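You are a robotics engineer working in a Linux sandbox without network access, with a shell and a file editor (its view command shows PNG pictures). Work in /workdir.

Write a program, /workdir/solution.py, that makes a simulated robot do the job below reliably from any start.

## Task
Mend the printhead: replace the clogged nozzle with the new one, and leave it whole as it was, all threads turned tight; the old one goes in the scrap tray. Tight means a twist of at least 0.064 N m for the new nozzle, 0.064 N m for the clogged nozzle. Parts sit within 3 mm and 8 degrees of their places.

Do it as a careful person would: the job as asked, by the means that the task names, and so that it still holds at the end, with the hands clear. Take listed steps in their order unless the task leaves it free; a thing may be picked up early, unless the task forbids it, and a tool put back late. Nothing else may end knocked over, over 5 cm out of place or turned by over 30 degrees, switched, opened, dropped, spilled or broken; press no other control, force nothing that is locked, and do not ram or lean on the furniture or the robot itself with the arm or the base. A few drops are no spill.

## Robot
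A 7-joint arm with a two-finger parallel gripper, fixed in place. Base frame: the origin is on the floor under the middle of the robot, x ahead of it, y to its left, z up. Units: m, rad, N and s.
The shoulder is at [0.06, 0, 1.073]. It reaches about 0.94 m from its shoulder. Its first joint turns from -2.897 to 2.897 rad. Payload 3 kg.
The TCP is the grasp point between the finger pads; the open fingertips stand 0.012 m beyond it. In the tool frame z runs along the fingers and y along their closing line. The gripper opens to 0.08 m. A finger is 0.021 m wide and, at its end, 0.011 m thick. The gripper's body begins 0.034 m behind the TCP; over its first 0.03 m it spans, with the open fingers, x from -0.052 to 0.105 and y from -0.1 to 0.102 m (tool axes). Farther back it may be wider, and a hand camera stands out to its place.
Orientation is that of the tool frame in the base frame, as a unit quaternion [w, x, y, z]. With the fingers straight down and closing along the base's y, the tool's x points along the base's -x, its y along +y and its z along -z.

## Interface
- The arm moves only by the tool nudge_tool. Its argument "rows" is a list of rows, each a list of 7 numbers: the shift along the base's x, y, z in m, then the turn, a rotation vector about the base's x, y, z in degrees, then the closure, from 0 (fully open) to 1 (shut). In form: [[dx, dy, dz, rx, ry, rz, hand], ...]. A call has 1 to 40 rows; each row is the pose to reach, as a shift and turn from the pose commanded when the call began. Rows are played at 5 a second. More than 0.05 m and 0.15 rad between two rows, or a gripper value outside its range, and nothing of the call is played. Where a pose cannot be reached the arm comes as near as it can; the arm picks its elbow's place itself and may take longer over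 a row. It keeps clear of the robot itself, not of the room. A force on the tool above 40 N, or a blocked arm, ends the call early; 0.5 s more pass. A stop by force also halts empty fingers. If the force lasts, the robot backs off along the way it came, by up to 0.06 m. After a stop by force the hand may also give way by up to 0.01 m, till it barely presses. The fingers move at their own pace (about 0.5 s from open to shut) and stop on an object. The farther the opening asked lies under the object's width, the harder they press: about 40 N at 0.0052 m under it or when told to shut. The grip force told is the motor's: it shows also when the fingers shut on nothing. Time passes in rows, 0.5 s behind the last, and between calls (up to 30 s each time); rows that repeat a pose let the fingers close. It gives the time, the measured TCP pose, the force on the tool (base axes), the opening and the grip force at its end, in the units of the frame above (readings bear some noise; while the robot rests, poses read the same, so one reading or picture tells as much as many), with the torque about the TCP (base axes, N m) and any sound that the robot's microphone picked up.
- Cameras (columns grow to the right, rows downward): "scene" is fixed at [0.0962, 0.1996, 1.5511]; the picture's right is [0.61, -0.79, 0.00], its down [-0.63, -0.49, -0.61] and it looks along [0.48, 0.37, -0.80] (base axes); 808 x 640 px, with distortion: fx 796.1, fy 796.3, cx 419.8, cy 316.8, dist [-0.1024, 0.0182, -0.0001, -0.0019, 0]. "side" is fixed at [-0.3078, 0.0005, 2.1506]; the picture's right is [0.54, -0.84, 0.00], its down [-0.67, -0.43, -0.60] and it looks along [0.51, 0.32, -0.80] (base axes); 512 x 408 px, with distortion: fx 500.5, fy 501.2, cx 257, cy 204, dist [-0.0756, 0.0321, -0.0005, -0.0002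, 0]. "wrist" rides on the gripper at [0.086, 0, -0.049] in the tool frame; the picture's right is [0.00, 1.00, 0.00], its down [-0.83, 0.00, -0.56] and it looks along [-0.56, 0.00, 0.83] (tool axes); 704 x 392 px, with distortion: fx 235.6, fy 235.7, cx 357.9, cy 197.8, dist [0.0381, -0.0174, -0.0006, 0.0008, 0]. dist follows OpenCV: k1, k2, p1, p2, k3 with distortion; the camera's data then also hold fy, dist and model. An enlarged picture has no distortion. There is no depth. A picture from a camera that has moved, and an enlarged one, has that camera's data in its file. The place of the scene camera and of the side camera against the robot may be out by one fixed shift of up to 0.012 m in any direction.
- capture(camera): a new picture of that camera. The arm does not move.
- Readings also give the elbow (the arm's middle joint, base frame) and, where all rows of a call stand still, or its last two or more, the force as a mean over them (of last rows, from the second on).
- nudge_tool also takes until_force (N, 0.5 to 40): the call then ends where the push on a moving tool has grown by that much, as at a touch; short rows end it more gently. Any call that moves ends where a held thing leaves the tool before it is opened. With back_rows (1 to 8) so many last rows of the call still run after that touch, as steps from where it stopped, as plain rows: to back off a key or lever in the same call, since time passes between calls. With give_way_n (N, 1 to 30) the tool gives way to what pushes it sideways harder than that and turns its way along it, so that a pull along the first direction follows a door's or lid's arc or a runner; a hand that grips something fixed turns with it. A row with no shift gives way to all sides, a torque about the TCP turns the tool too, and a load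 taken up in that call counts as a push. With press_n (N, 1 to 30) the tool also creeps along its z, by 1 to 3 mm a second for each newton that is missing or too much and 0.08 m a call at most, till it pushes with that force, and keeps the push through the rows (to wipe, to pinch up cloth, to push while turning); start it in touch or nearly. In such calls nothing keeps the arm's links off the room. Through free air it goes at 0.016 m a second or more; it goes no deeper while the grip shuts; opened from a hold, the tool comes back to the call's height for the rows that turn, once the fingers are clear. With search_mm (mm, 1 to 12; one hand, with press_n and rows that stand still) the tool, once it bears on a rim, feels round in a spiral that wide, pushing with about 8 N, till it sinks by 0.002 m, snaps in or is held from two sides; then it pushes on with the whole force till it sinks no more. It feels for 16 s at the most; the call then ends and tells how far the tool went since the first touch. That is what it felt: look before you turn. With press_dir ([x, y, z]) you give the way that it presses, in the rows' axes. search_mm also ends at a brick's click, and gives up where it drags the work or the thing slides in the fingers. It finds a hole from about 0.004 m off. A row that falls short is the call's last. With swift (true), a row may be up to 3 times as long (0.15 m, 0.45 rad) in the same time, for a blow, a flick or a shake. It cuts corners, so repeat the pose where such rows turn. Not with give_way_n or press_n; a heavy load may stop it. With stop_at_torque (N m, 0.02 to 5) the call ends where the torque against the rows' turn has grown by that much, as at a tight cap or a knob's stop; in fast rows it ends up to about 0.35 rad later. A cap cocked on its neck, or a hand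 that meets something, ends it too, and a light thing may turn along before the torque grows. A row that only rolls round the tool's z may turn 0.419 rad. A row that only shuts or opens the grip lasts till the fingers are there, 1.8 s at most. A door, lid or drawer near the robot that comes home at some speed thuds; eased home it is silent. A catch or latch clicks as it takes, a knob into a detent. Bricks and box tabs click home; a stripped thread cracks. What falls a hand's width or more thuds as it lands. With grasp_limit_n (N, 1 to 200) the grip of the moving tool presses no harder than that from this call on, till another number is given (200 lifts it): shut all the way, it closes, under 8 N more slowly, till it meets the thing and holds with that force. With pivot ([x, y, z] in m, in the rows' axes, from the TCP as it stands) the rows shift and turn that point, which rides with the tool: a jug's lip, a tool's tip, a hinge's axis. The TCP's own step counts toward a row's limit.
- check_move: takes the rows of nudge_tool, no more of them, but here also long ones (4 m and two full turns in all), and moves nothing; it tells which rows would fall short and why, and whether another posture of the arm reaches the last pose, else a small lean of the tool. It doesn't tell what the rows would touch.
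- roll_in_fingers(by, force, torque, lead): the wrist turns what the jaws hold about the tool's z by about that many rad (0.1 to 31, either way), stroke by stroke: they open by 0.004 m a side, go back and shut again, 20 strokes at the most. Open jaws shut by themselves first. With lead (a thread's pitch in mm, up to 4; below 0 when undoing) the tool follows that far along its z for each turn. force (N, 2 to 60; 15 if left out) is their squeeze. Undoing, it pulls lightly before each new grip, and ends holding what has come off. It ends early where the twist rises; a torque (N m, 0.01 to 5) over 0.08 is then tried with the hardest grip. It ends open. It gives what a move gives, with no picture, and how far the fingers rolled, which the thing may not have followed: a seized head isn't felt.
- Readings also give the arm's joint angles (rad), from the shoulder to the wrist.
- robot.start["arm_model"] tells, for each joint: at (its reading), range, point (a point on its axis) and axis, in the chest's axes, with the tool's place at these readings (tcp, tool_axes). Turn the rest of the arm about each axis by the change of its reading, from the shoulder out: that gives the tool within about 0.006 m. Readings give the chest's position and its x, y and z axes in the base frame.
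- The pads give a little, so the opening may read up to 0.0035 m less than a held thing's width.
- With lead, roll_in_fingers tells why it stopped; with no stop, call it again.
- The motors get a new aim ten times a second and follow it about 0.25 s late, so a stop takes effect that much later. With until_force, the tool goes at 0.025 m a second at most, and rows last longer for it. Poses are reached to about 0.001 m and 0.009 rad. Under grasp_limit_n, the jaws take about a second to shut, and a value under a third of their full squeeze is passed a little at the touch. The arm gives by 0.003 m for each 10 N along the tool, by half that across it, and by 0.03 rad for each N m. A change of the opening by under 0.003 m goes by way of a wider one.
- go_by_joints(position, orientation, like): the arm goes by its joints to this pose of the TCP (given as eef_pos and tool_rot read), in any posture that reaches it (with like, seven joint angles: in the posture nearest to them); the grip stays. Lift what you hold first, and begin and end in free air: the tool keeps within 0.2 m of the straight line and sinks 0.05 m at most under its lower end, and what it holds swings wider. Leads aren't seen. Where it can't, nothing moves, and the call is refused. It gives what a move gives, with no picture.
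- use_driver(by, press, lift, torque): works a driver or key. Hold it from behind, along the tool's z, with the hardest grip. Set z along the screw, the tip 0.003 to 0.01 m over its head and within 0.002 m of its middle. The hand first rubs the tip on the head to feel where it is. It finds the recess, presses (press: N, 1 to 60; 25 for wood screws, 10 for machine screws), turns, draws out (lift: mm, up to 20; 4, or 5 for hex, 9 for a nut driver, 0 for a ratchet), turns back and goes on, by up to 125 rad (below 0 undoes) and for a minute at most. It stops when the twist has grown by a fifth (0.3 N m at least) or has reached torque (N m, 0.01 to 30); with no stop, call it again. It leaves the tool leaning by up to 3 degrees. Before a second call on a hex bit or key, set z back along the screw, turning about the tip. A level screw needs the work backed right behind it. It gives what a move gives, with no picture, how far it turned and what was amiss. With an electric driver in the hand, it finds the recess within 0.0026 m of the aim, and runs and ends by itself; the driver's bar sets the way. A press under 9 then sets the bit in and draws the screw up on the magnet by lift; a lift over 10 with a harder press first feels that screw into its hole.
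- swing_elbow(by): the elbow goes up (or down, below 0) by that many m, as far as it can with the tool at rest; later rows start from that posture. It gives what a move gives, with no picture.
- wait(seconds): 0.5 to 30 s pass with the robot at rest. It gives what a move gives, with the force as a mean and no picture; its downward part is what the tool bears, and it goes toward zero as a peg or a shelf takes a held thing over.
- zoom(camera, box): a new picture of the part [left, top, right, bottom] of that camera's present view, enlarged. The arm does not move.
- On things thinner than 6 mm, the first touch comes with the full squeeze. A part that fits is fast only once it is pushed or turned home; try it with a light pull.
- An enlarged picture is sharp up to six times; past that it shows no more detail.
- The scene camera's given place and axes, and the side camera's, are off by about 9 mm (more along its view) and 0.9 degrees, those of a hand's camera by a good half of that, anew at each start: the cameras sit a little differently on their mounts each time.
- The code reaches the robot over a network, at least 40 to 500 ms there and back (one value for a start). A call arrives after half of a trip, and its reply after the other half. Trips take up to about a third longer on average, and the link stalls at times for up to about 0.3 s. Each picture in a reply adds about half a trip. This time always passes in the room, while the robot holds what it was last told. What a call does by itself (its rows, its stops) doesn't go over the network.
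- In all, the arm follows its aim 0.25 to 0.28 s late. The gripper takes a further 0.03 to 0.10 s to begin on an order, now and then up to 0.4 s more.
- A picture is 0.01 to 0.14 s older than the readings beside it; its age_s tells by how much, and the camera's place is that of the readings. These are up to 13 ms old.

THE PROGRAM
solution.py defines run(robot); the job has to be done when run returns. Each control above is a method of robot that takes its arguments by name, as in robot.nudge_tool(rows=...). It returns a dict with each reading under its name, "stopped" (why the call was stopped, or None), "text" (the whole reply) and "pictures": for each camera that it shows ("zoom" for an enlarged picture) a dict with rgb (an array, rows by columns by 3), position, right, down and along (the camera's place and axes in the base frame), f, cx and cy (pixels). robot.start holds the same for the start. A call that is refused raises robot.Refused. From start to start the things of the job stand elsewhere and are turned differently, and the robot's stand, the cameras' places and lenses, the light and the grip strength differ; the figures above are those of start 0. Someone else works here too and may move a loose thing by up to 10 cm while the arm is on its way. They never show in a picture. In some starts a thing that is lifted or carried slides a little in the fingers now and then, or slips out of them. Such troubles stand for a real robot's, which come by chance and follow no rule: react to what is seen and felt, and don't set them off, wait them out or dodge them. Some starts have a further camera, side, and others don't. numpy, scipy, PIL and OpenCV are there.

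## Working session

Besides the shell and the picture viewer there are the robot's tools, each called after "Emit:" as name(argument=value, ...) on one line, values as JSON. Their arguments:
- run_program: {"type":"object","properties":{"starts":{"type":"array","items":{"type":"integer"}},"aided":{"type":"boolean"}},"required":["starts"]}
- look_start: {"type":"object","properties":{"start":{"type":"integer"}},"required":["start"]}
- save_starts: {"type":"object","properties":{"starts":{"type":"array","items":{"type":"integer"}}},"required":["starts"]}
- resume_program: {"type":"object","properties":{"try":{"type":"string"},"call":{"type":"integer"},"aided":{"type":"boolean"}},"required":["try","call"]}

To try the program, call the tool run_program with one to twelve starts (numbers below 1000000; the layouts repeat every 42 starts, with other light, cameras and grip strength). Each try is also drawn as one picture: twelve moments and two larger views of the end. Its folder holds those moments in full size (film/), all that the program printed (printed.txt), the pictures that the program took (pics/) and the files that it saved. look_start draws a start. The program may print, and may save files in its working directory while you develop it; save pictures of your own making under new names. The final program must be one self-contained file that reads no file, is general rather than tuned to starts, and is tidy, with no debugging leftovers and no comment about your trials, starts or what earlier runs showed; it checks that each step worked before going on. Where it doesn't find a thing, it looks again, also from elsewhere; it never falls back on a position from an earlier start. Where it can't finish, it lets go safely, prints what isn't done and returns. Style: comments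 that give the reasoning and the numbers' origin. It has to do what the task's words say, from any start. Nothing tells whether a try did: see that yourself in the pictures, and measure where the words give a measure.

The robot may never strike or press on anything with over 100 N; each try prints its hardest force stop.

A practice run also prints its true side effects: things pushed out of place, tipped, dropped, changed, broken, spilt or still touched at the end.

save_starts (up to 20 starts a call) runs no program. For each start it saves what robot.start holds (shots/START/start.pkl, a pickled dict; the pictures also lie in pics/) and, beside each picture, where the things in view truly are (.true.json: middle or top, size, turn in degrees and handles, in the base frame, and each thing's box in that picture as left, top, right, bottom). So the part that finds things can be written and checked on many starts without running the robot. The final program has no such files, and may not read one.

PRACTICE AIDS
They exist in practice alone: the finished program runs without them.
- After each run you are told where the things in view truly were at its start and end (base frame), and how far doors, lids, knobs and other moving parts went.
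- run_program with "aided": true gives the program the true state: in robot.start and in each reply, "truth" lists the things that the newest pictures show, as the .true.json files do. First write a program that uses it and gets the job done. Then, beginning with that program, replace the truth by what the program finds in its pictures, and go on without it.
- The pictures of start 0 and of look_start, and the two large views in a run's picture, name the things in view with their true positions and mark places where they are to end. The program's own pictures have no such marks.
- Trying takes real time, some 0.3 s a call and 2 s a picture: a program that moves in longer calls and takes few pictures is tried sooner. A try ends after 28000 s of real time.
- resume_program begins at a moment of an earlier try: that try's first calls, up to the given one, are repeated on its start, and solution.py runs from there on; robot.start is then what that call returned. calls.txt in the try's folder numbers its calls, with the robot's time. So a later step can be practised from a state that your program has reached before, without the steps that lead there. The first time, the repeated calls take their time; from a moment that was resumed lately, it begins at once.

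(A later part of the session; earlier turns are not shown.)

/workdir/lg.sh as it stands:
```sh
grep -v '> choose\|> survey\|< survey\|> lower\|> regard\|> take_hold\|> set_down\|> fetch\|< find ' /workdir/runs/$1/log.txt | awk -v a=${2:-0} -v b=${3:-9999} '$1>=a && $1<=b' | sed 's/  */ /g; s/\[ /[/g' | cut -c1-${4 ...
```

```bash
cd /workdir; cat dev/p2b_find.py dev/p3_map.py
```

```text
def cover_guesses(views):
    """Places that an upright cover would have to stand at to give each blue patch its size, the likeliest first.
    The cards show covers too, but their outlines fit worse and they don't agree between the cameras."""
    found = []
    for view in views:
        eye, axes = view.pose()
        for middle, area, _ in view.blobs("blue", 25):
            ray = unit(view.rays(middle))
            seen = 4 * COVER.radius * COVER.top * np.hypot(*ray[:2]) + np.pi * COVER.radius ** 2 * abs(ray[2])
            pose = Pose(eye + ray * view.f * np.sqrt(seen / area / (ray @ axes[:, 2]) ** 3))
            if np.linalg.norm(pose.p - SHOULDER) < 1.15 and pose.p[2] < SHOULDER[2]:
                found.append((overlap(COVER, pose, view), pose.p))
    score = [fit + 0.05 * sum(np.linalg.norm(p - q) < 0.07 for _, q in found) for fit, p in found]
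    return [found[i][1] for i in np.argsort(score)[::-1] if found[i][0] > 0.5]


def sightings(shape, views):
    """Points at which patches of the thing's colour and about its size meet, with the number of views that agree."""
    rays = []
    for i, view in enumerate(views):
        eye, axes = view.pose()
        for middle, area, _ in view.blobs(shape.colour):
            ray = unit(view.rays(middle))
            rays.append((i, eye, ray, area * (ray @ axes[:, 2]) ** 3 / view.f ** 2))
    met = []
    for k, (i, eye, ray, size) in enumerate(rays):
        for j, other_eye, other_ray, other_size in rays[:k]:
            if i == j or ray @ other_ray > 0.998:
                continue
            far = np.linalg.lstsq(np.column_stack([ray, -other_ray]), other_eye - eye, rcond=None)[0]
            a, b = eye + far[0] * ray, other_eye + far[1] * other_ray
            # A thing half hidden shows less than its end face; aslant, it shows about twice that.
            shares = np.array([size, other_size]) * far ** 2 / (np.pi * shape.radius ** 2)
            if far.min() > 0.04 and np.linalg.norm(a - b) < 0.003 + 0.3 * shape.radius \
                    and 0.2 < shares.min() and shares.max() < 3:
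                met.append(((a + b) / 2, {i, j}))
    result = []
    while met:
        near = [[np.linalg.norm(p - q) < 0.012 for q, _ in met] for p, _ in met]
        group = max(near, key=sum)
        members = [m for m, inside in zip(met, group) if inside]
        result.append((np.median([p for p, _ in members], axis=0), len(set().union(*(v for _, v in members)))))
        met = [m for m, inside in zip(met, group) if not inside]
    return result


# ------------------------------------------------------------------------------------------- the surroundings

SMALL_THINGS = 0.13  # all that stands on the table is lower than this, but for the cards


def box_corners(xs, ys, zs):
    return np.array([[x, y, z] for x in xs for y in ys for z in zs])


def finger_parts(opening):
    """The fingers as the hand's camera shows them, in the tool frame: pads and flaring shanks, with 1 mm to spare."""
    parts = []
    for side in (-1, 1):
        def slab(half_width, inner, outer, zs):
            return box_corners((-half_width, half_width), side * (opening / 2 + np.array([inner, outer])), zs)
        parts.append(slab(0.0095, -0.0005, 0.0135, (0.0102, -0.0098)))
        parts.append(np.vstack([slab(0.0105, 0.006, 0.0145, [-0.007]), slab(0.0115, 0.011, 0.028, [-0.022]),
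                                slab(0.0115, 0.004, 0.028, [-0.036])]))
    return parts


def edge_points(views):
    """Points in space on the edges that the first view shows: each level plane is tried in turn, and a pixel
    lies on the one that makes the other views agree with it best. Plain surfaces give no points."""
    first = views[0]
    eye = first.pose()[0]
    width, height = (int(n) for n in first.size)
    corners = np.float32([[0.2, 0.1], [0.8, 0.1], [0.8, 0.6], [0.2, 0.6]]) * np.float32(first.size)
    base = max(np.linalg.norm(v.pose()[0] - eye) for v in views)
    # Steps of about a pixel of parallax, from the floor to 0.12 m under the camera.
    inverse = np.arange(1 / eye[2], 1 / 0.12, 0.8 / (first.f * base))

    def detail(view):
        # Shadows move with the arm, so only the fine detail is compared.
        image = np.sqrt(view.rgb + 4)
        return image - cv2.GaussianBlur(image, (0, 0), 4)

    reference, others = detail(first), [(v, detail(v), 1 - v.hand_mask()) for v in views[1:]]
    slope = np.hypot(*(cv2.Sobel(reference, -1, *d, scale=1 / 8) for d in ((1, 0), (0, 1)))).max(axis=2)
    clear = cv2.erode(1 - first.hand_mask(), np.ones((7, 7), np.uint8), borderValue=0)
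    rows, columns = np.nonzero((slope > 0.16) & (clear > 0))
    costs = np.full((len(inverse), len(rows)), 9.0, np.float32)
    flags = cv2.WARP_INVERSE_MAP | cv2.INTER_LINEAR
    for i, z in enumerate(eye[2] - 1 / inverse):
        total, count = np.zeros(len(rows)), np.zeros(len(rows))
        for view, image, shown in others:
            warp = cv2.getPerspectiveTransform(corners, np.float32(view.project(first.at_height(corners, z))))
            difference = cv2.absdiff(cv2.warpPerspective(image, warp, (width, height), flags=flags), reference)
            valid = cv2.warpPerspective(shown, warp, (width, height), flags=cv2.WARP_INVERSE_MAP)[rows, columns]
            total += cv2.blur(difference, (5, 5))[rows, columns].mean(axis=1) * valid
            count += valid
        costs[i] = np.where(count >= 2, total / np.maximum(count, 1), 9.0)
    best, each = costs.argmin(axis=0).clip(1, len(inverse) - 2), np.arange(len(rows))
    low, before, after = costs[best, each], costs[best - 1, each], costs[best + 1, each]
    rival = np.where(np.abs(np.arange(len(inverse))[:, None] - best) > 3, costs, 9.0).min(axis=0)
    contrast = cv2.blur(np.abs(reference), (5, 5))[rows, columns].mean(axis=1)
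    sure = (low < 0.65 * rival) & (low < 0.6 * contrast) & (np.maximum(before, after) < 9)
    between = (0.5 * (before - after) / np.maximum(before + after - 2 * low, 1e-6)).clip(-0.5, 0.5)
    z = eye[2] - 1 / (inverse[best] + between * (inverse[1] - inverse[0]))
    return first.at_height(np.column_stack([columns, rows])[sure], z[sure, None])


def without_strays(points, table):
    """Mismatches give lone points, or thin streaks high in the air; the table's own grain gives very low ones."""
    points = points[points[:, 2] > table + 0.006]
    tree = cKDTree(points)
    high = points[:, 2] > table + SMALL_THINGS
    cubes = cKDTree(np.unique(np.round(points, 2), axis=0))
    keep = tree.query_ball_point(points, 0.007, return_length=True) >= 6
    keep[high] &= cubes.query_ball_point(points[high], 0.03, return_length=True) >= 16  # a streak fills about 10
    return points[keep]


def cards(points, table):
    """A card shows only its print, and that in part. Large leaning planes are filled in, up to a card's 0.27 m."""
    points, random = points[points[:, 2] > table + 0.03], np.random.default_rng(0)
    while len(points) > 400:
        a, b, c = points[random.integers(len(points), size=(3, 200))]
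        normals = np.cross(b - a, c - a) + 1e-12
        normals /= np.linalg.norm(normals, axis=1, keepdims=True)
        close = np.abs(points @ normals.T - (a * normals).sum(axis=1)) < 0.004
        inside = close[:, close.sum(axis=0).argmax()]
        card, points = points[inside], points[~inside]
        middle = card.mean(axis=0)
        normal = np.linalg.svd(card - middle, full_matrices=False)[2][2]
        if len(card) < 400 or abs(normal[2]) > 0.7:
            return
        sideways = unit(np.cross(normal, UP))
        slope = np.cross(sideways, normal) / np.cross(sideways, normal)[2]
        # A card's print covers many squares of 1 cm above all the small things; things in a row by chance don't.
        squares = np.unique(np.round(np.column_stack([(card - middle) @ sideways, card[:, 2] - table]) * 100), axis=0)
        columns, counts = np.unique(squares[:, 0], return_counts=True)
        columns = columns[counts >= 3] / 100
        if np.count_nonzero(squares[:, 1] > 100 * SMALL_THINGS) > 25 and len(columns) and abs(normal[2]) > 0.15:
            spots = box_corners(np.arange(columns[0] - 0.02, columns[-1] + 0.02, 0.004), np.arange(0, 0.27, 0.006), [0])
            yield middle + spots[:, :1] * sideways + (spots[:, 1:2] + table - middle[2]) * slope


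def surface(xs, ys, zs, step):
    """Points all over a box."""
    grid = box_corners(*(np.linspace(a, b, int(np.ceil(abs(b - a) / step)) + 1) for a, b in (xs, ys, zs)))
    return grid[np.any(np.isclose(grid, grid.min(axis=0)) | np.isclose(grid, grid.max(axis=0)), axis=1)]


# The hand in the tool frame, with the task's spans: its body, the camera, and the wrist behind them.
HAND = np.vstack([surface((-0.052, 0.04), (-0.06, 0.06), (-0.1, -0.034), 0.01),
                  surface((-0.035, 0.035), (-0.102, 0.102), (-0.12, -0.034), 0.01),
                  surface((0.04, 0.105), (-0.025, 0.025), (-0.09, -0.034), 0.01),
                  surface((-0.055, 0.055), (-0.055, 0.055), (-0.27, -0.12), 0.03)])


def finger_points(opening):
    return np.vstack([surface((-0.0105, 0.0105), side * (opening / 2 + np.array(ys)), zs, 0.005)
                      for side in (-1, 1) for ys, zs in (((0, 0.012), (-0.009, FINGERTIP)),
                                                         ((0.005, 0.02), (-0.016, -0.009)),
                                                         ((0.005, 0.027), (-0.034, -0.02)))])


class Room:
    """What stands on the table around the printhead. Each known point is taken as the top of a column."""

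    CELL, CELLS, LEVEL, LEVELS = 0.003, 340, 0.004, 80

    def __init__(self, middle, table):
        self.middle, self.table = middle, table
        self.corner = middle[:2] - self.CELL * self.CELLS / 2
        self.points = np.zeros((0, 3))
        self.fixed = np.zeros((0, 3))
        self.free = self.beside = None

    def cells(self, points):
        return tuple(np.clip(np.round((points[:, :2] - self.corner) / self.CELL).astype(int), 0, self.CELLS - 1).T)

    def plane(self, z):
        """The middles of all cells at a height."""
        xs, ys = np.meshgrid(*(c + self.CELL * np.arange(self.CELLS) for c in self.corner), indexing="ij")
        return np.dstack([xs, ys, np.full_like(xs, z)])

    def update(self, views):
        """Takes in a survey; what it can't see stays as it was."""
        first = views[0]
        points = without_strays(edge_points(views), self.table)
        old = self.points[~first.shows(self.points)]
        self.points, self.beside = np.vstack([old, points, *cards(points, self.table)]), None
        self.free = self.bare_table(first)

    def bare_table(self, view):
        """For each cell, how far it is from anything that isn't plain grey table top."""
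        plane = self.plane(self.table)
        colour = np.log(cv2.GaussianBlur(sample(view.rgb, view.project(plane)), (0, 0), 1) + 8)
        slope = np.hypot(*(cv2.Sobel(colour, -1, *d, scale=1 / 8) for d in ((1, 0), (0, 1)))).max(axis=2)
        plain = (slope < 0.022) & (np.ptp(colour, axis=2) < 0.3) & view.shows(plane)
        labels, _ = ndimage.label(ndimage.binary_opening(plain, iterations=2))
        near = apart(plane, self.middle) < 0.15
        table = 1 + np.bincount(labels[near], minlength=2)[1:].argmax()
        return ndimage.distance_transform_edt(labels == table) * self.CELL

    def add(self, points):
        self.points, self.beside = np.vstack([self.points, points]), None

    def erase(self, points):
        """Takes a thing out, with a survey's scatter about it: 7 mm, and twice that along the view from above."""
        thing = cKDTree(np.vstack([points, points + 0.008 * UP]))
        self.points, self.beside = self.points[thing.query(self.points)[0] > 0.007], None

    def build(self):
        points = np.vstack([self.points, self.fixed])
        heights = np.zeros((self.CELLS, self.CELLS), np.float32)
        np.maximum.at(heights, self.cells(points), points[:, 2] - self.table)
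        levels = (np.uint8(heights < self.LEVEL * (k + 0.5)) for k in range(self.LEVELS))
        self.beside = self.CELL * np.array([cv2.distanceTransform(empty, cv2.DIST_L2, 5) for empty in levels])

    def gap(self, points):
        """The least distance, up to 0.03 m, from these points to anything that stands on the table."""
        if self.beside is None:
            self.build()
        down = np.arange(8)[:, None]
        levels = np.floor((points[:, 2] - self.table) / self.LEVEL).astype(int) - down
        beside = self.beside[(levels.clip(0, self.LEVELS - 1), *self.cells(points))]
        return min(0.03, np.hypot(beside, down * self.LEVEL).min())


class Tray:
    """The scrap tray: 0.1 by 0.085 m, its rim 0.022 m and its floor 0.004 m above the table."""

    HALF, RIM, FLOOR = np.array([0.05, 0.0425]), 0.022, 0.004

    def __init__(self, middle, yaw):
        self.pose = Pose(middle, Rotation.from_rotvec(yaw * UP))
        x, y = self.HALF
        box = surface((-x, x), (-y, y), (0.008, self.RIM), 0.004)
        self.walls = self.pose.place(box[np.any(np.isclose(np.abs(box[:, :2]), self.HALF), axis=1)])

    @classmethod
    def seen_in(cls, views, room):
        """The red patch of the tray's size, seen from above at half its height; a part of it may be hidden."""
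        plane = room.plane(room.table + cls.RIM / 2)
        shown = np.array([view.shows(plane) for view in views])
        red = np.array([sample(view.mask("red"), view.project(plane)) > 0 for view in views]) & shown
        labels, count = ndimage.label(ndimage.binary_closing(2 * red.sum(axis=0) > shown.sum(axis=0), iterations=2))
        for label in 1 + np.argsort(-np.bincount(labels.ravel())[1:])[:3]:
            corners = cv2.boxPoints(cv2.minAreaRect(np.float32(plane[labels == label][:, :2])))
            short, long = sorted(np.diff(corners[:3], axis=0), key=np.linalg.norm)
            if np.all(np.abs(np.linalg.norm([long, short], axis=1) - 2 * cls.HALF - 0.004) < 0.018):
                return cls([*corners.mean(axis=0), room.table], np.arctan2(long[1], long[0]))
        return None

    def holds(self, points):
        local = self.pose.rot.inv().apply(points - self.pose.p)
        return np.all(np.abs(local[:, :2]) < self.HALF + 0.003) and local[:, 2].min() < self.RIM - 0.008

    def still_there(self, view):
        floor = self.pose.place(box_corners(*(np.linspace(-h, h, 12) * 0.85 for h in self.HALF), [self.RIM / 2]))
        floor = floor[view.shows(floor)]
        return len(floor) < 20 or sample(view.mask("reddish"), view.project(floor)[None]).mean() > 0.75
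```

```bash
cd /workdir; cat dev/p4_hand.py
```

```text
# ------------------------------------------------------------------------------------ looking and handling

SPARE_OPENING = 0.018  # 9 mm beside a thing for each finger
SURVEY_HEIGHT = 0.31   # above the table: the fingertips pass 0.03 m over the cards


class HandCamera:
    def __init__(self, robot, arm):
        self.robot, self.arm, self.lens = robot, arm, Lens()
        self.first, self.first_pose = View(robot.start["pictures"]["wrist"], self.lens), arm.pose
        self.offset = self.first.given_rot.inv().apply(self.first.given_p - arm.p)

    def view(self, picture):
        fingers = [self.arm.p + self.arm.rot.apply(part) for part in finger_parts(self.arm.opening)]
        view = View(picture, self.lens, fingers)
        # The place that comes with a picture is up to 0.7 mm out; the TCP's reading is steadier.
        view.given_p = self.arm.p + view.given_rot.apply(self.offset)
        return view

    def wide(self):
        return self.view(self.robot.capture(camera="wrist")["pictures"]["wrist"])

    def close_up(self, point, half):
        """An enlarged picture that shows `half` m to each side of a point."""
        point = Pose(point).seen_from(*self.arm.pose).carried_by(*self.first_pose).p
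        size = self.first.size
        extent = size / 2 * np.clip(2 * half * self.first.f / self.first.depth(point) / size[1], 1 / 6, 1)
        middle = np.clip(self.first.project(point), extent, size - extent)
        box = [int(n) for n in (*(middle - extent), *(middle + extent))]
        return self.view(self.robot.zoom(camera="wrist", box=box)["pictures"]["zoom"])

    def eye(self, p, rot):
        return Pose(self.first.pose()[0]).seen_from(*self.first_pose).carried_by(p, rot).p


def closed_end(pose, views):
    """Above 0 if the cover's axis points to its closed end. Only that end has a dark hole of radius 4.5 mm with
    brighter blue all round it. The hole is sought 3 mm either way along the axis, to allow for the pose's error."""
    votes = 0.0
    for view in views:
        for end in (1, -1):
            facing = end * pose.axis @ unit(view.pose()[0] - pose.p - end * COVER.top * pose.axis)
            if facing > 0.15:
                circles = rings([(end * COVER.top + h, r) for h in np.arange(-0.003, 0.003, 0.0003) for r in (0.002, 0.008)])
                blue = np.log(sample(view.rgb[..., 2], view.project(pose.place(circles)).reshape(-1, 60, 2)) + 8)
                contrast = (np.percentile(blue[1::2], 10, axis=1) - np.median(blue[::2], axis=1)).max()
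                votes += end * facing * np.clip(contrast - 0.2, -0.2, 0.4)
    return votes


def identify(shape, point, views):
    """The pose of a thing near a point, however it lies, and the share of its outline that was found."""
    near = [(count, p) for p, count in sightings(shape, views) if np.linalg.norm(p - point) < 0.04]
    if near:
        point = max(near, key=lambda sighting: sighting[0] - 20 * np.linalg.norm(sighting[1] - point))[1]
    # Seen from above, a nozzle's outline is the same either way up; but it can't stand on its tip.
    lowest = -1 if shape is COVER else -0.45
    axes = [flat(a) * np.cos(e) + np.sin(e) * UP for e, n in ((90, 1), (45, 8), (15, 16), (0, 24), (-15, 16), (-45, 8), (-90, 1))
            for e in np.radians([e]) for a in np.arange(n) * 2 * np.pi / n]
    guesses = sorted((Pose(point - shape.middle * axis, turn_between(UP, axis)) for axis in axes if axis[2] >= lowest),
                     key=lambda pose: -sum(overlap(shape, pose, view) for view in views))
    fits = []
    for guess in guesses:
        if len(fits) < 3 and all(angle_between(guess.axis, tried.axis) > 0.6 for tried, _, _ in fits):
            basis = shifts_along(np.eye(3), 0.01) + turns_about(across(guess.axis), 0.4)
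            fits.append((guess, *fit(shape, guess, views, basis)))
    pose, share = max((result[1:] for result in fits), key=lambda result: result[1] * (result[0].axis[2] >= lowest))
    if shape is COVER and closed_end(pose, views) < 0:
        turned = Pose(pose.p, turn_between(UP, -pose.axis))
        return fit(shape, turned, views, shifts_along(np.eye(3), 0.01) + turns_about(across(pose.axis), 0.4), 0.003)
    return pose, share


class Hand:
    """Finds, picks up and sets down loose things without touching anything else."""

    def __init__(self, robot):
        self.arm = Arm(robot)
        self.camera = HandCamera(robot, self.arm)
        self.room = None
        self.held = self.grasp = None  # the shape in the fingers and its pose in the tool frame
        self.last = {}                 # each shape's last known pose
        self.held_as = {}              # and its turn in the tool frame when it was let go
        self.blocked = []              # the poses in which the fingers met something unforeseen

    # ---- moving

    def clearance(self, p, rot):
        """The room that the hand's body and the wrist have to spare in a pose, less 5 mm for the map's errors."""
        z = rot.apply(UP)
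        side = -UP - 0.5 * flat(bearing(p))
        wrist = p - WRIST_BACK * z + WRIST_ASIDE * unit(side - (side @ z) * z)
        body = np.vstack([p + rot.apply(HAND), wrist + 0.055 * np.vstack([np.eye(3), -np.eye(3)])])
        return min(self.room.gap(body), body[:, 2].min() - self.room.table) - 0.005

    def load(self, p, rot):
        """The fingers and what they hold, as points."""
        points = [finger_points(self.arm.opening)] + ([self.grasp.place(self.held.body)] if self.held else [])
        return p + rot.apply(np.vstack(points))

    def choose(self, options, opening=None):
        """The best of some (cost, p, rot): in reach, with room to spare and with little roll. The fingers, if their
        opening is given, feel their way, so a lack of room for them is only a cost."""
        ranked, p = [], self.room.middle
        for cost, p, rot in options:
            roll, reach = roll_and_lean(p, rot)[0], spare_reach(p, rot)
            if not (ROLLS[0] < roll < ROLLS[1] and reach > 0.002):
                continue
            gap = self.clearance(p, rot)
            if gap < 0:
                continue
            cost += 0.02 * abs(roll) + 5 * max(0, 0.012 - reach) + 30 * max(0, 0.012 - gap)
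            if opening:
                finger_gap = self.room.gap(p + rot.apply(finger_points(opening)))
                cost += 60 * max(0, 0.007 - finger_gap) + (2 if finger_gap == 0 else 0)
            cost += 3 * sum(np.linalg.norm(p - q) < 0.01 and (rot * r.inv()).magnitude() < 0.3 for q, r in self.blocked)
            ranked.append((cost, p, rot))
        for _, *pose in sorted(ranked, key=lambda option: option[0])[:25]:
            if self.arm.can_reach(*pose):
                return pose
        raise NoRoom(p)

    def feel(self):
        """Notices an empty grip. A nozzle that has slid to its tip still keeps the fingers 7 mm apart."""
        if self.held and not 0.003 < self.arm.opening < 2 * self.held.radius + 0.006:
            lost, self.held = self.held, None
            self.last[lost] = self.grasp.carried_by(*self.arm.pose)
            raise Setback(f"the {lost.name} is not in the fingers")

    def play(self, poses, **options):
        done = self.arm.play(poses, **options)
        self.feel()
        if not done:
            raise Setback(f"the arm was stopped: {self.arm.stopped}")

    def travel(self, p, rot, rest=0):
        """Up, across and down, no higher than is needed, so that a thing that slips doesn't fall far.
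        Rows of rest let the arm come to a standstill for a picture."""
        start, goal = self.arm.pose, (p, rot)
        for height in np.arange(min(start[0][2], p[2]), self.room.table + 0.34, 0.012):
            first, last = (within_reach(q + max(0, height - q[2]) * UP, r) for q, r in (start, goal))
            way = line(first, last)
            if all(self.passes(*pose) for pose in [first] + line(first, last, 0.015)):
                break
        # A repeated row lets the arm, which follows 0.25 s late, finish rising before it goes across.
        rise = line(start, first, 0.015) + [first] if first[0][2] > start[0][2] + 0.002 else []
        sink = [last] + line(last, goal, 0.012) if np.linalg.norm(last[0] - p) > 0.001 else []
        self.play(rise + way + sink + [goal] * rest)

    def passes(self, p, rot):
        """Things moved since the last survey are up to 0.041 m tall, so nothing travels lower than 0.05 m."""
        load = self.load(p, rot)
        return load[:, 2].min() > self.room.table + 0.05 and self.room.gap(load) > 0.01 \
            and self.clearance(p, rot) > 0.008

    def lower(self, p, rot, slack, force=3.5):
        """Goes down till it touches something (the force's noise is 0.5 N), which may be `slack` before the end."""
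        self.arm.move(p, rot, step=0.005, until_force=force)
        self.feel()
        if self.arm.p[2] - p[2] > slack:
            self.blocked.append((p, rot))
            raise Setback("the hand met something on its way down")

    def rise(self, height):
        self.play(line(self.arm.pose, within_reach(self.arm.p + height * UP, self.arm.rot), 0.008))

    # ---- looking

    def survey(self, place, height):
        """Four pictures a few cm apart, from high up on the robot's side of a place."""
        out, side = flat(bearing(place)), flat(bearing(place) + np.pi / 2)
        middle = np.append((SHOULDER + np.clip(apart(place, SHOULDER) - 0.16, 0.35, 0.68) * out)[:2], height)
        rot, views = tool_rolled(middle, 0), []
        if self.room:
            self.arm.straighten()
            self.travel(middle, rot)
        else:
            above = np.append(self.arm.p[:2], max(height, self.arm.p[2])), self.arm.rot
            self.play(line(self.arm.pose, above) + line(above, (middle, rot)))
        for offset in (0 * out, 0.05 * side, 0.04 * out, -0.05 * side):
            self.play(line(self.arm.pose, (middle + offset, rot)) + [(middle + offset, rot)] * 2)
            views.append(self.camera.wide())
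        return views

    def map(self, place):
        views = self.survey(place, self.room.table + SURVEY_HEIGHT)
        self.room.update(views)
        return views

    def look_around(self, point, count=3, half=0.04):
        """Close-ups of a point from different sides, none of them hidden by what stands around."""
        options = []
        for roll in np.radians(np.arange(-90, 151, 30)):
            rot = tool_rolled(point, roll)
            for back in np.arange(0, 0.13, 0.02):
                p = point - back * flat(bearing(point))
                p, _ = within_reach(np.append(p[:2], max(point[2] + 0.055, self.room.table + 0.115) + back / 3), rot)
                if self.passes(p, rot):
                    eye = self.camera.eye(p, rot)
                    sight = point + unit(eye - point) * np.arange(0.035, 0.12, 0.005)[:, None]
                    ahead = rot.inv().apply(point - eye)
                    if -0.1 < -ahead[0] / ahead[2] < 1.3:  # between the picture's top and the fingers
                        options.append((roll, p, rot, unit(eye - point), min(self.room.gap(sight), 0.012)))
                        break
        if len(options) < 2:
            raise NoRoom(point)

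        def worth(chosen):
            spread = min(angle_between(a[3], b[3]) for a, b in combinations(chosen, 2))
            return min(spread, 0.6) + sum(30 * o[4] - 0.02 * abs(o[0]) for o in chosen)

        chosen, views = max(combinations(options, min(count, len(options))), key=worth), []
        now = roll_and_lean(*self.arm.pose)[0]
        for _, p, rot, _, _ in chosen if abs(chosen[0][0] - now) < abs(chosen[-1][0] - now) else chosen[::-1]:
            self.travel(p, rot, rest=3)
            views.append(self.camera.close_up(point, half))
        return views

    def inspect(self, shape, point):
        """The thing's exact pose, if it is at that point."""
        views = self.look_around(point)
        pose, share = identify(shape, point, views)
        if share < 0.45:  # the right thing gives 0.6 or more, a wrong pose 0.3
            return None
        # Within 4 degrees, which is the error, it stands upright.
        return self.remember(shape, Pose(pose.p) if pose.axis[2] > 0.997 else pose)

    def remember(self, shape, pose):
        """A thing's turn about its own axis can't be seen, so the one last known is kept."""
        if shape in self.last:
            pose = Pose(pose.p, turn_between(self.last[shape].axis, pose.axis) * self.last[shape].rot)
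        self.last[shape] = pose
        return pose

    def find(self, shape):
        """Surveys the place where the thing was last, then the places around, and inspects what has its colour."""
        last = self.last[shape].p if shape in self.last else self.room.middle
        out, side = flat(bearing(last)), flat(bearing(last) + np.pi / 2)
        self.arm.open_to(FULL_OPENING)
        for offset in (0 * out, 0.15 * side, -0.15 * side, 0.13 * out, -0.13 * out):
            spots = [p for p, _ in sightings(shape, self.map(last + offset))
                     if -0.008 < p[2] - self.room.table < 0.125 and apart(p, self.room.middle) < 0.45]
            # Pictures on a card are told by their height above the table.
            spots = [p for p in spots if p[2] - self.room.table < 0.05 or apart(p, self.room.middle) < 0.04]
            for spot in sorted(spots, key=lambda p: apart(p, last))[:3]:
                pose = self.inspect(shape, spot)
                if pose:
                    return pose
        raise GiveUp(f"the {shape.name} can't be found")

    def regard(self):
        """Measures how the thing sits in the fingers: its weight may have slid it down or tipped it."""
        shape, (_, y, z) = self.held, self.arm.rot.apply(np.eye(3))
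        pose = self.grasp.carried_by(*self.arm.pose)
        view = self.camera.close_up(pose.p + 0.005 * z, 0.04)
        down = unit(-UP + y[2] * y)

        def changed(slide, tip):
            return Pose(pose.p + slide * down, Rotation.from_rotvec(tip * y) * pose.rot)

        def worth(change):
            # Seen from one side, shade alone lets a wrong pose gain up to 0.05. So a change has to gain more
            # than that, and more again if it isn't a plain slide. Smaller ones are left to the sense of touch.
            slide, tip = change
            doubt = 0.05 * (any(change) + bool(tip)) + abs(slide) + 0.05 * abs(tip)
            return overlap(shape, changed(slide, tip), view, around=0.02) - doubt

        changes = product(np.arange(-4, 15) * 0.002, np.arange(-3, 4) * 0.25)
        self.grasp = changed(*max(changes, key=worth)).seen_from(*self.arm.pose)

    # ---- handling

    def grasps(self, shape, pose):
        """Grasps with the closing line level and across the thing's axis. The cost is the angle between axis and
        fingers, by which the hand will have to lean over the printhead: up to 75 degrees with the camera on top,
        35 with it below. Other grasps only serve to lay the thing down better."""
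        upright = abs(pose.axis[2]) > 0.99
        # An upright thing is best held as it was before; then it can go back turned as it was.
        heading = (pose.rot * self.held_as.get(shape, pose.rot).inv()).apply(X) if upright else pose.axis
        for turn in np.radians(np.arange(-180, 180, 15 if upright else 180)):
            yaw = np.arctan2(heading[1], heading[0]) + turn
            liking = 0.2 * abs(turn) if upright and shape is COVER else 0
            for pitch in np.radians(np.arange(-40, 41, 10 if upright else 5)):
                rot = tool_down(yaw, pitch)
                axis = rot.inv().apply(pose.axis)
                p = pose.p - shape.hold * rot.apply(UP)
                p[2] += max(0, self.room.table + 0.001 - (p + rot.apply(finger_points(0)))[:, 2].min())
                if (pose.p - p) @ rot.apply(UP) < 0.0095:  # still on the pads
                    yield liking + (abs(tilt_of(axis)) if can_mount(axis) else 3 + 0.2 * abs(pitch)), p, rot

    def pick(self, shape, pose):
        opening = 2 * shape.radius + SPARE_OPENING
        self.room.erase(pose.place(shape.body))
        p, rot = self.choose(self.grasps(shape, pose), opening)
        tips = (p + rot.apply(finger_points(opening)))[:, 2].min()
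        above = within_reach(p + (pose.place(shape.body)[:, 2].max() + 0.012 - tips) * UP, rot)
        self.arm.open_to(FULL_OPENING)
        self.room.add(pose.place(shape.body))
        self.travel(*above)
        self.room.erase(pose.place(shape.body))
        self.arm.settle(*above)
        # A last look, since someone may have moved it meanwhile.
        seen, share = fit(shape, pose, [self.camera.close_up(pose.p, 0.035)], shifts_along([X, Y], 0.003), 0.004)
        if share < 0.3 or apart(seen.p, pose.p) > 0.002:
            raise Setback(f"the {shape.name} is no longer where it was seen")
        self.arm.open_to(opening)
        self.lower(p, rot, 0.003)
        if not self.arm.stopped:
            self.arm.settle(p, rot)
        self.arm.grip(shape.force)
        self.take_hold(shape, pose)

    def take_hold(self, shape, pose):
        grasp = pose.seen_from(*self.arm.pose)
        self.held, self.grasp = shape, Pose(grasp.p * [1, 0, 1], grasp.rot)
        self.feel()

    def let_go(self):
        shape, self.held = self.held, None
        self.last[shape], self.held_as[shape] = self.grasp.carried_by(*self.arm.pose), self.grasp.rot
        self.arm.open_to(2 * shape.radius + SPARE_OPENING)

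    def placing(self, foot, rot):
        """The TCP's place that puts the held thing's lowest point on `foot`, or its middle over it if it is level."""
        body = rot.apply(self.grasp.place(self.held.body))
        lowest = min(body[:, 2].min(), rot.apply(finger_points(self.arm.opening))[:, 2].min() - 0.001)
        base = body[body[:, 2] < body[:, 2].min() + 0.004].mean(axis=0)
        return foot - np.append(base[:2], lowest)

    def hover(self, options):
        """Goes above the best of some (cost, foot, rot) at which to set the held thing down, and gives these two."""
        p, rot = self.choose([(cost, self.placing(foot, rot), rot) for cost, foot, rot in options],
                             2 * self.held.radius + SPARE_OPENING)
        foot = p - self.placing(np.zeros(3), rot)
        self.travel(*within_reach(p + 0.055 * UP, rot))
        self.regard()
        return foot, rot

    def set_down(self, foot, rot):
        shape = self.held
        self.lower(self.placing(foot, rot) - 0.004 * UP, rot, 0.011, force=2.5)
        self.let_go()
        self.rise(0.05)
        self.room.add(self.last[shape].place(shape.body))

    def bare_spots(self):
        """Places on the table near the printhead, those with the most room first, each with its cost."""
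        plane = self.room.plane(self.room.table)[::3, ::3].reshape(-1, 3)
        free, distance = self.room.free[::3, ::3].ravel(), apart(plane, self.room.middle)
        cost = 1.5 * distance - 10 * np.minimum(free, 0.075) + 10 * np.maximum(apart(plane, SHOULDER) - 0.77, 0)
        spots = []
        for i in np.argsort(cost):
            if free[i] > 0.025 and distance[i] < 0.22 and all(apart(plane[i], p) > 0.04 for p, _ in spots + self.blocked):
                spots.append((plane[i], cost[i]))
        return spots[:4]

    def park(self):
        """Puts the held thing on bare table: upright if it can stand, else lying with its tip toward the robot,
        which is the easiest way to pick it up for mounting."""
        options, stands = [], self.held is COVER and abs(tilt_of(self.grasp.axis)) < 0.6
        for spot, cost in self.bare_spots():
            for yaw in np.radians(np.arange(0, 360, 20)):
                for pitch in [tilt_of(self.grasp.axis)] if stands else np.radians(np.arange(-40, 51, 10)):
                    rot = tool_down(yaw, pitch)
                    axis = rot.apply(self.grasp.axis)
                    options.append((cost + (0 if stands else 2 * abs(axis[2]) + 0.5 * axis @ flat(bearing(spot))), spot, rot))
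        foot, rot = self.hover(options)
        if stands:  # makes up for a slide on the way
            rot = turn_between(rot.apply(self.grasp.axis), UP) * rot
        self.set_down(foot, rot)


def tilt_of(axis):
    """The angle of a held thing's axis (in the tool frame) from the fingers' line; above 0 toward the camera."""
    return np.arctan2(axis[0], -axis[2])


def can_mount(axis):
    return -0.62 < tilt_of(axis) < 1.32
```

```bash
cd /workdir; cat dev/p5_job.py; cat dev/harness.py dev/plan_.py
```

```text
# ----------------------------------------------------------------------------------------------- the job

# Heights on the printhead, from the middle of the seated cover.
TABLE, HEATER_TOP, NOZZLE_SEAT = -0.078, 0.002, 0.008
# How far each thing goes down from its first touch to its seat: the stem's length; the cover's rim past the tip.
DEPTH = {NEW: 0.02, OLD: 0.02, COVER: 0.043}
GUIDED = 0.014     # this near its seat, a thing is 6 mm or more into its guide, and can be let go
SNAP = 14          # the cover snaps home at 5 to 10 N
PITCH_MM = 1.0     # the thread rises 3.5 mm in its 3.5 turns
TURN_HOLD = 0.008  # turned from this high, a seated nozzle leaves 2 mm between fingertips and heater
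TIGHT = 0.12       # N m: the 0.064 asked for, and well over twice the torque reading's noise
ATTEMPTS = 20


class Job(Hand):
    def __init__(self, robot):
        super().__init__(robot)
        self.robot = robot
        self.seat = self.tray = None
        self.cover_touched = self.old_loose = False
        self.misses = 0  # how often the held thing has failed to go onto the printhead

    def seated(self, shape):
        return Pose(self.seat + (0 if shape is COVER else NOZZLE_SEAT) * UP)

    def rise_of(self, shape, pose):
        """How far above its seat a thing sits upright on the printhead; infinite if it doesn't."""
        on = apart(pose.p, self.seat) < 0.005 and pose.axis[2] > 0.985
        return pose.p[2] - self.seated(shape).p[2] if on else np.inf

    def persist(self, step):
        """Repeats a step, which first looks how things stand, till it finds its work done."""
        trouble = None
        for attempt in range(ATTEMPTS):
            try:
                if trouble:
                    print(f"Trying again: {trouble}.")
                    self.back_off()
                if isinstance(trouble, NoRoom):
                    self.map(trouble.place + 0.04 * flat(2.4 * attempt))  # from a new side each time
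                trouble = None
                if step():
                    return
            except (Setback, self.robot.Refused) as error:
                trouble = error
            except (ValueError, IndexError, cv2.error):  # pictures that show nothing useful leave the geometry empty
                trouble = Setback("the pictures could not be read")
        raise GiveUp(f"it did not work in {ATTEMPTS} attempts")

    def back_off(self):
        """Frees the hand after a setback; a thing that is held well stays in it."""
        if not self.held:
            self.arm.open_to(min(FULL_OPENING, max(self.arm.opening + 0.012, 0.034)))
        if self.room and self.arm.p[2] < self.room.table + 0.15:
            self.arm.move(*within_reach(self.arm.p + 0.04 * UP, self.arm.rot), step=0.008, until_force=15)
        self.arm.unwind()
        self.arm.straighten()

    # ---- the printhead

    def places_to_search(self):
        pictures = self.robot.start["pictures"]
        yield from cover_guesses([View(picture, Lens()) for picture in pictures.values()])[:2]
        # Then from where the arm stands now, with the hand's camera turned to all sides.
        views = []
        for roll in (-1.5, 0, 1.5, 3):
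            self.arm.move(self.arm.p, tool_rolled(self.arm.p, roll))
            views.append(self.camera.wide())
        for camera in set(pictures) - {"wrist"}:
            views.append(View(self.robot.capture(camera=camera)["pictures"][camera], Lens()))
        yield from cover_guesses(views)[:4]

    def find_printhead(self):
        height = max(self.arm.p[2], SHOULDER[2] - 0.02)
        for place in self.places_to_search():
            for _ in range(2):
                self.camera.lens.gain = None  # the colour cast is taken from a picture full of table
                views = self.survey(place, max(height, place[2] + TABLE + SURVEY_HEIGHT))
                # The real cover's outline agrees with all four pictures to 0.9, a printed one's to 0.7.
                covers = [(np.mean([overlap(COVER, Pose(p), view) for view in views]), p)
                          for p, count in sightings(COVER, views) if count > 2]
                agreement, cover = max(covers, key=lambda c: c[0], default=(0, None))
                if agreement < 0.78:
                    break
                if apart(cover, place) < 0.08:
                    self.calibrate(cover, views)
                    return True
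                place = cover
        raise GiveUp("the printhead can't be found")

    def calibrate(self, cover, survey):
        """The camera sits some mm off its given place. Seen with the hand rolled and leant, the bolted cover gives
        both that error and its own place, to about 0.3 mm."""
        self.set_up(cover, survey)
        views, out = [], flat(bearing(cover))
        for roll, lean, back, height in ((0, 0, 0.03, 0.13), (-75, 0, 0.02, 0.065), (0, 25, 0.01, 0.065),
                                         (120, 25, 0.02, 0.09), (75, 0, 0.02, 0.065), (0, 0, 0, 0.055)):
            p = cover - back * out + height * UP
            self.travel(*within_reach(p, tool_rolled(p, np.radians(roll), np.radians(lean))), rest=3)
            views.append(self.camera.close_up(cover, 0.04))
        pose, share = fit(COVER, Pose(cover), views, shifts_along(np.eye(3), 0.02), 0.012, self.camera.lens)
        if share < 0.5:
            raise Setback("the cover's outline doesn't fit the pictures")
        self.set_up(pose.p, survey)
        self.tray = Tray.seen_in(survey, self.room)

    def set_up(self, cover, survey):
        self.seat, self.room = cover, Room(cover, cover[2] + TABLE)
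        self.room.fixed = cover + rings([(HEATER_TOP, 0.006), (HEATER_TOP, 0.012), (-0.02, 0.016), (-0.03, 0.02)])
        self.room.update(survey)
        self.room.add(self.seated(COVER).place(COVER.body))
        self.last[COVER], self.last[OLD] = self.seated(COVER), self.seated(OLD)

    def locate(self, shape):
        """A thing's pose. If it was last near the printhead, it is first sought on there, home or not."""
        seated = self.seated(shape)
        if shape in self.last and apart(self.last[shape].p, self.seat) < 0.05:
            self.arm.open_to(FULL_OPENING)
            views = self.look_around(seated.p + 0.004 * UP, count=2)
            guess = max((Pose(seated.p + rise * UP) for rise in np.arange(0, 0.026, 0.002)),
                        key=lambda pose: sum(overlap(shape, pose, view) for view in views))
            pose, share = fit(shape, guess, views, shifts_along(np.eye(3), 0.003) + turns_about([X, Y], 0.05), 0.004)
            if share > 0.55 and self.rise_of(shape, pose) < np.inf:
                return self.remember(shape, pose)
        return self.find(shape)

    def reach_over(self, shape, height):
        """Brings the open fingers round a thing on the printhead, along its axis, to a height above its seat."""
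        # Close-ups have shown the thing, so whatever a survey has put in the air above it is false.
        air = surface((-0.02, 0.02), (-0.02, 0.02), (shape.top + 0.008, shape.top + 0.02), 0.005)
        self.room.erase(self.last[shape].place(air))
        p = self.seated(shape).p + height * UP
        p, rot = self.choose([(0, p, tool_rolled(p, roll)) for roll in np.radians(np.arange(-90, 181, 15))])
        self.arm.open_to(2 * shape.radius + SPARE_OPENING)
        above = p + (shape.top + 0.012) * UP  # the fingertips level with its top
        self.travel(*within_reach(above + 0.012 * UP, rot))
        self.arm.settle(*within_reach(above, rot))
        self.lower(p, rot, 0.002)
        self.arm.settle(p, rot)

    def lift_off(self, shape, pose):
        """Grips a thing on the printhead and draws it straight up, till it is 0.01 m clear of what it sat on."""
        self.arm.grip(shape.force)
        self.take_hold(shape, pose)
        self.room.erase(self.seated(shape).place(shape.body))
        if shape is COVER:
            self.room.add(self.seated(OLD).place(OLD.body))
        height = self.seated(shape).p[2] + DEPTH[shape] + 0.01 - pose.p[2]
        self.play(line(self.arm.pose, (self.arm.p + height * UP, self.arm.rot), 0.004))
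        self.arm.unwind()
        self.regard()

    def take(self, shape, pose):
        rise = self.rise_of(shape, pose)
        if rise < np.inf:
            self.reach_over(shape, rise + shape.hold)
            self.lift_off(shape, pose)
        else:
            self.pick(shape, pose)
            self.rise(0.05)
            self.regard()

    def mounting(self, rise, rot):
        """The tool's pose near `rot` that holds the thing upright, `rise` above its seat."""
        rot = turn_between(rot.apply(self.grasp.axis), UP) * rot
        return self.seated(self.held).p + rise * UP - rot.apply(self.grasp.p), rot

    def held_rise(self):
        self.feel()
        return self.grasp.carried_by(*self.arm.pose).p[2] - self.seated(self.held).p[2]

    def mount(self):
        """Brings the held thing down onto the printhead and lets go. If it is held badly for that, or has failed
        to go on twice, it is laid down instead, to be measured and picked up anew."""
        shape, options = self.held, []
        if not can_mount(self.grasp.axis) or self.misses > 1:
            self.park()
            self.misses = 0
            return
        for turn in np.radians(np.arange(-180, 180, 15)):
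            p, rot = self.mounting(0.002, Rotation.from_rotvec(turn * UP) * self.grasp.rot.inv())
            # The cover is round, but it goes back turned as it was where the hand has room for that.
            options.append((0.5 * abs(turn) if shape is COVER else 0, p, rot))
        _, rot = self.choose(options)
        self.travel(*within_reach(*self.mounting(DEPTH[shape] + 0.024, rot)))  # high enough even after a slide
        planned = self.grasp
        self.regard()
        if angle_between(planned.axis, self.grasp.axis) > 0.15:
            raise Setback(f"the {shape.name} has tipped in the fingers")
        self.arm.settle(*self.mounting(DEPTH[shape] + 0.003, rot))
        p, rot = self.mounting(0, rot)
        if shape is not COVER:  # the fingers stop 1.5 mm over the heater, and the nozzle drops the rest of the way
            p[2] = max(p[2], self.seat[2] + HEATER_TOP + 0.0015 - rot.apply(finger_points(0))[:, 2].min())
        self.feel()
        self.arm.move(p, rot, step=0.003, until_force=6)  # enough for the chamfer to guide it
        if self.held_rise() > GUIDED:  # it bears on a rim, so it feels round for the way in
            self.arm.stay(3, press_n=4, press_dir=[0, 0, -1], search_mm=5)
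        if self.held_rise() > GUIDED:
            self.misses += 1
            raise Setback(f"the {shape.name} did not go onto the printhead")
        if shape is COVER and abs(tilt_of(self.grasp.axis)) < 0.1:  # held aslant, it is pressed home afterwards
            self.arm.stay(8, press_n=SNAP, press_dir=[0, 0, -1])
        self.misses = 0
        self.let_go()
        self.rise(0.045)
        self.room.add(self.last[shape].place(shape.body))

    # ---- the tray

    def find_tray(self):
        """Looks round from above where it was, which is over the table in case the nozzle slips; then surveys.
        Tells whether it is still at its place."""
        tray, self.tray, views = self.tray, None, []
        if tray:
            self.room.erase(tray.walls)
            for roll in (0, 1.5, 3, -1.5):
                p = tray.pose.p + 0.15 * UP
                self.travel(*within_reach(p, tool_rolled(p, roll)), rest=1)
                views.append(self.camera.wide())
                self.tray = Tray.seen_in(views, self.room)
                if self.tray:
                    break
        side = flat(bearing(self.seat) + np.pi / 2)
        for offset in (0, 0.18, -0.18):
            self.tray = self.tray or Tray.seen_in(self.map(self.seat + offset * side), self.room)
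        if not self.tray:
            raise GiveUp("the scrap tray can't be found")
        return bool(tray) and apart(tray.pose.p, self.tray.pose.p) < 0.008

    def lay_in_tray(self):
        """Set down aslant, its foot to one side, a nozzle tips over and lies in the middle of the tray."""
        self.room.add(self.tray.walls)
        options = []
        for yaw in self.tray.pose.rot.as_rotvec()[2] + np.radians(np.arange(0, 360, 15)):
            for pitch in np.radians(np.arange(-40, 41, 10)):
                rot = tool_down(yaw, pitch)
                axis = rot.apply(self.grasp.axis)
                foot = self.tray.pose.p + Tray.FLOOR * UP
                if 0.2 < axis[2] < 0.99:
                    foot = foot - 0.022 * unit(axis * [1, 1, 0])
                options.append((2 * max(abs(axis[2]), 0.85) + 0.05 * abs(pitch), foot, rot))
        foot, rot = self.hover(options)
        if not self.tray.still_there(self.camera.wide()):
            if not self.find_tray():
                return
            self.room.add(self.tray.walls)
            foot, rot = self.hover(options)
        self.set_down(foot, rot)

    # ---- the steps

    def take_cover_off(self):
        if not self.held:
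            pose = self.locate(COVER) if self.cover_touched else self.seated(COVER)
            self.cover_touched = True
            # A cover that has dropped may stay where it is, unless it is in the way: high up, or in the tray.
            if pose.p[2] < self.room.table + 0.05 and not (self.tray and apart(pose.p, self.tray.pose.p) < 0.06):
                return True
            self.take(COVER, pose)
        self.park()
        return True

    def unscrew(self):
        if not self.tray:
            self.find_tray()  # with empty fingers
        for force in (25, 40, 60):
            if self.old_loose:
                return True
            self.reach_over(OLD, TURN_HOLD)
            for _ in range(2):  # one call's strokes may not be enough for the thread's 3.5 turns
                self.arm.roll(by=-3 * 2 * np.pi, force=force, lead=-PITCH_MM)
                if self.arm.opening < 2 * OLD.radius + 0.002:  # it ends holding what has come off, else open
                    self.old_loose = True
                    self.lift_off(OLD, Pose(self.arm.p - TURN_HOLD * UP))
                    return True
            self.rise(0.03)
            self.arm.unwind()
        raise GiveUp("the clogged nozzle doesn't come loose")

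    def scrap_old(self):
        if not self.held:
            pose = self.locate(OLD)
            if not self.tray.holds(pose.place(OLD.body)) or not self.tray.still_there(self.camera.wide()):
                self.find_tray()
            if self.tray.holds(pose.place(OLD.body)):
                return True
            self.take(OLD, pose)
        self.lay_in_tray()
        return False

    def fit_new(self):
        if not self.held:
            pose = self.locate(NEW)
            rise = self.rise_of(NEW, pose)
            if rise < 0.008:  # it rests on its thread, 3.5 mm up
                return self.tighten(rise)
            self.take(NEW, pose)
        self.mount()
        return False

    def tighten(self, rise):
        self.reach_over(NEW, TURN_HOLD + max(rise - 0.001, 0))
        rolled, stops = 0.0, 0
        while stops < 2 and rolled < 6 * 2 * np.pi:
            # One stop might be noise; it is tight when a second call stops without getting any farther.
            reply = self.arm.roll(by=2 * 2 * np.pi, force=25, lead=PITCH_MM, torque=TIGHT)
            rolled += max(reply["fingers rolled"], 0.5)
            stops = 0 if "torque" not in str(reply["stopped"]) else stops + 1 if reply["fingers rolled"] < 0.5 else 1
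        # A stop long before the thread's end means that the nozzle has caught askew.
        home = rise - rolled / (2 * np.pi) * PITCH_MM / 1000 < 0.0025
        if stops == 2 and not home:
            self.arm.roll(by=-rolled - np.pi, force=40, lead=-PITCH_MM)
            self.arm.open_to(2 * NEW.radius + SPARE_OPENING)
        self.rise(0.03)
        self.arm.unwind()
        return stops == 2 and home

    def put_cover_on(self):
        if not self.held:
            pose = self.locate(COVER)
            rise = self.rise_of(COVER, pose)
            if rise < 0.0012 and angle_between(pose.axis, UP) < 0.05:  # twice the measurement's errors
                return True
            if rise < GUIDED:
                self.reach_over(COVER, rise + COVER.hold)
                self.arm.grip(2 * COVER.force)
                self.arm.stay(10, press_n=SNAP)
                self.arm.open_to(2 * COVER.radius + SPARE_OPENING)
                self.rise(0.045)
                return False
            self.take(COVER, pose)
        self.mount()
        return False

    def withdraw(self):
        """Leaves the hand empty and clear of the work."""
        if self.held:
            self.map(self.seat)
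            self.park()
        if self.room:
            p = self.seat - 0.16 * flat(bearing(self.seat)) + (TABLE + SURVEY_HEIGHT) * UP
            self.travel(p, tool_rolled(p, 0))
        return True

    def let_go_here(self):
        """The last resort: the held thing is lowered till it touches something, so that it doesn't fall."""
        self.arm.move(np.append(self.arm.p[:2], self.room.table), step=0.005, until_force=2.5)
        self.let_go()
        self.arm.move(*within_reach(self.arm.p + 0.08 * UP, self.arm.rot), until_force=15)


def run(robot):
    job = Job(robot)
    steps = [("find the printhead", job.find_printhead),
             ("take the cover off", job.take_cover_off),
             ("unscrew the clogged nozzle", job.unscrew),
             ("put the clogged nozzle in the scrap tray", job.scrap_old),
             ("screw the new nozzle in tight", job.fit_new),
             ("put the cover back on", job.put_cover_on)]
    try:
        while steps:
            job.persist(steps[0][1])
            steps.pop(0)
        print("The printhead is mended.")
    except GiveUp as reason:
        print(f"Stopped, because {reason}. Not done: {'; '.join(name for name, _ in steps)}.")
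    try:
        job.persist(job.withdraw)
    except GiveUp as reason:
        print(f"The hand could not be withdrawn, because {reason}.")
        if job.held:
            job.let_go_here()

# ---- development only: drops a held thing on purpose, to practise the recoveries
_PLAN = PLAN
def _drop(job, where, height, turn=0.0):
    p = where.copy(); p[2] = height
    if apart(p, job.arm.p) > 0.04: job.travel(*within_reach(np.append(p[:2], max(height, job.arm.p[2])), job.arm.rot))
    job.arm.move(*within_reach(p, job.arm.rot), step=0.01)
    if turn: job.arm.move(job.arm.p, job.arm.rot * Rotation.from_rotvec(turn * Y))
    job.arm.closure = 0.2; job.arm.stay(3); job.arm.closure = 1.0; job.arm.stay(3)
    _w('HARNESS dropped', job.held.name, _f(job.arm.p)); job.feel()
_regard = Job.regard
def _r(self):
    _regard(self)
    key = (self.held.name.split()[0], _CNT.get(self.held.name, 0)); _CNT[self.held.name] = key[1] + 1
    for name, nth, ref, out, side, up, turn in _SCEN[0]:
        if (name, nth) == key:
            base = {'seat': self.seat, 'tray': self.tray.pose.p if self.tray else self.seat, 'here': self.arm.p}[ref]
            b = bearing(self.seat)
            _drop(self, base + out * flat(b) + side * flat(b + np.pi / 2), self.arm.p[2] + up, turn)
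Job.regard = _r
_CNT, _SCEN = {}, [[]]
_run0 = run
def run(robot):
    _CNT.clear()
    new = [t['centre'] for t in robot.start['truth'] if t['name'] == 'new nozzle'][0]
    _SCEN[0] = min(_PLAN, key=lambda s: np.linalg.norm(np.subtract(s[0], new[:2])))[1]
    print(_SCEN[0]); _run0(robot)
PLAN = [([0.432, 0.487], [('cover', 0, 'seat', -0.009, 0.003, 0, 0), ('new', 1, 'seat', -0.012, 0.01, 0, 0)]), ([0.322, 0.418], [('cover', 0, 'tray', 0.0, 0.0, -0.03, 0), ('new', 0, 'tray', 0.02, 0.02, 0.0, 0)]), ([0.534, 0.415], [('cover', 0, 'seat', 0.0, -0.02, 0, 0.3), ('new', 0, 'here', 0, 0, 0, 0.3)])]
```

```bash
cd /workdir; ls runs | tail -8; ls runs/029_start7 | head -50; sh lg.sh 029_start7 0 9999 170 | grep -n '!\|HARNESS' | head -20
```

```text
027_start12
027_start24
027_start7
027_start8
028_start7
029_start12
029_start7
029_start9
calls.txt
film
film.png
fit021.pkl
fit043.pkl
fit059.pkl
fit066.pkl
fit120.pkl
fit137.pkl
fit143.pkl
fit150.pkl
fit172.pkl
fit188.pkl
fit194.pkl
fit200.pkl
fit227.pkl
fit255.pkl
fit282.pkl
fit310.pkl
fit338.pkl
fit366.pkl
fit394.pkl
fit422.pkl
fit450.pkl
fit478.pkl
fit506.pkl
fit534.pkl
fit562.pkl
fit590.pkl
fit618.pkl
fit646.pkl
fit674.pkl
fit702.pkl
log.txt
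map009.npz
map021.npz
map053.npz
map114.npz
map131.npz
map182.npz
map211.npz
map221.npz
map239.npz
map249.npz
map266.npz
map276.npz
map294.npz
map304.npz
map322.npz
map332.npz
17: 36 66 HARNESS dropped cover [522.1 451.4 871.3]
18: 36 66 ! regard Setback('the cover is not in the fingers')
19: 36 66 ! lift_off Setback('the cover is not in the fingers')
20: 36 66 ! take_cover_off Setback('the cover is not in the fingers')
126:164 350 HARNESS dropped new nozzle [516. 454.5 875.3]
127:164 350 ! regard Setback('the new nozzle is not in the fingers')
128:164 350 ! mount Setback('the new nozzle is not in the fingers')
129:164 350 ! fit_new Setback('the new nozzle is not in the fingers')
155:200 411 ! choose NoRoom('the hand has no room there')
156:200 411 ! pick NoRoom('the hand has no room there')
157:200 411 ! fit_new NoRoom('the hand has no room there')
171:227 464 ! choose NoRoom('the hand has no room there')
172:227 464 ! pick NoRoom('the hand has no room there')
173:227 464 ! fit_new NoRoom('the hand has no room there')
188:255 518 ! choose NoRoom('the hand has no room there')
189:255 518 ! pick NoRoom('the hand has no room there')
190:255 518 ! fit_new NoRoom('the hand has no room there')
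205:282 569 ! choose NoRoom('the hand has no room there')
206:282 569 ! pick NoRoom('the hand has no room there')
207:282 569 ! fit_new NoRoom('the hand has no room there')
```

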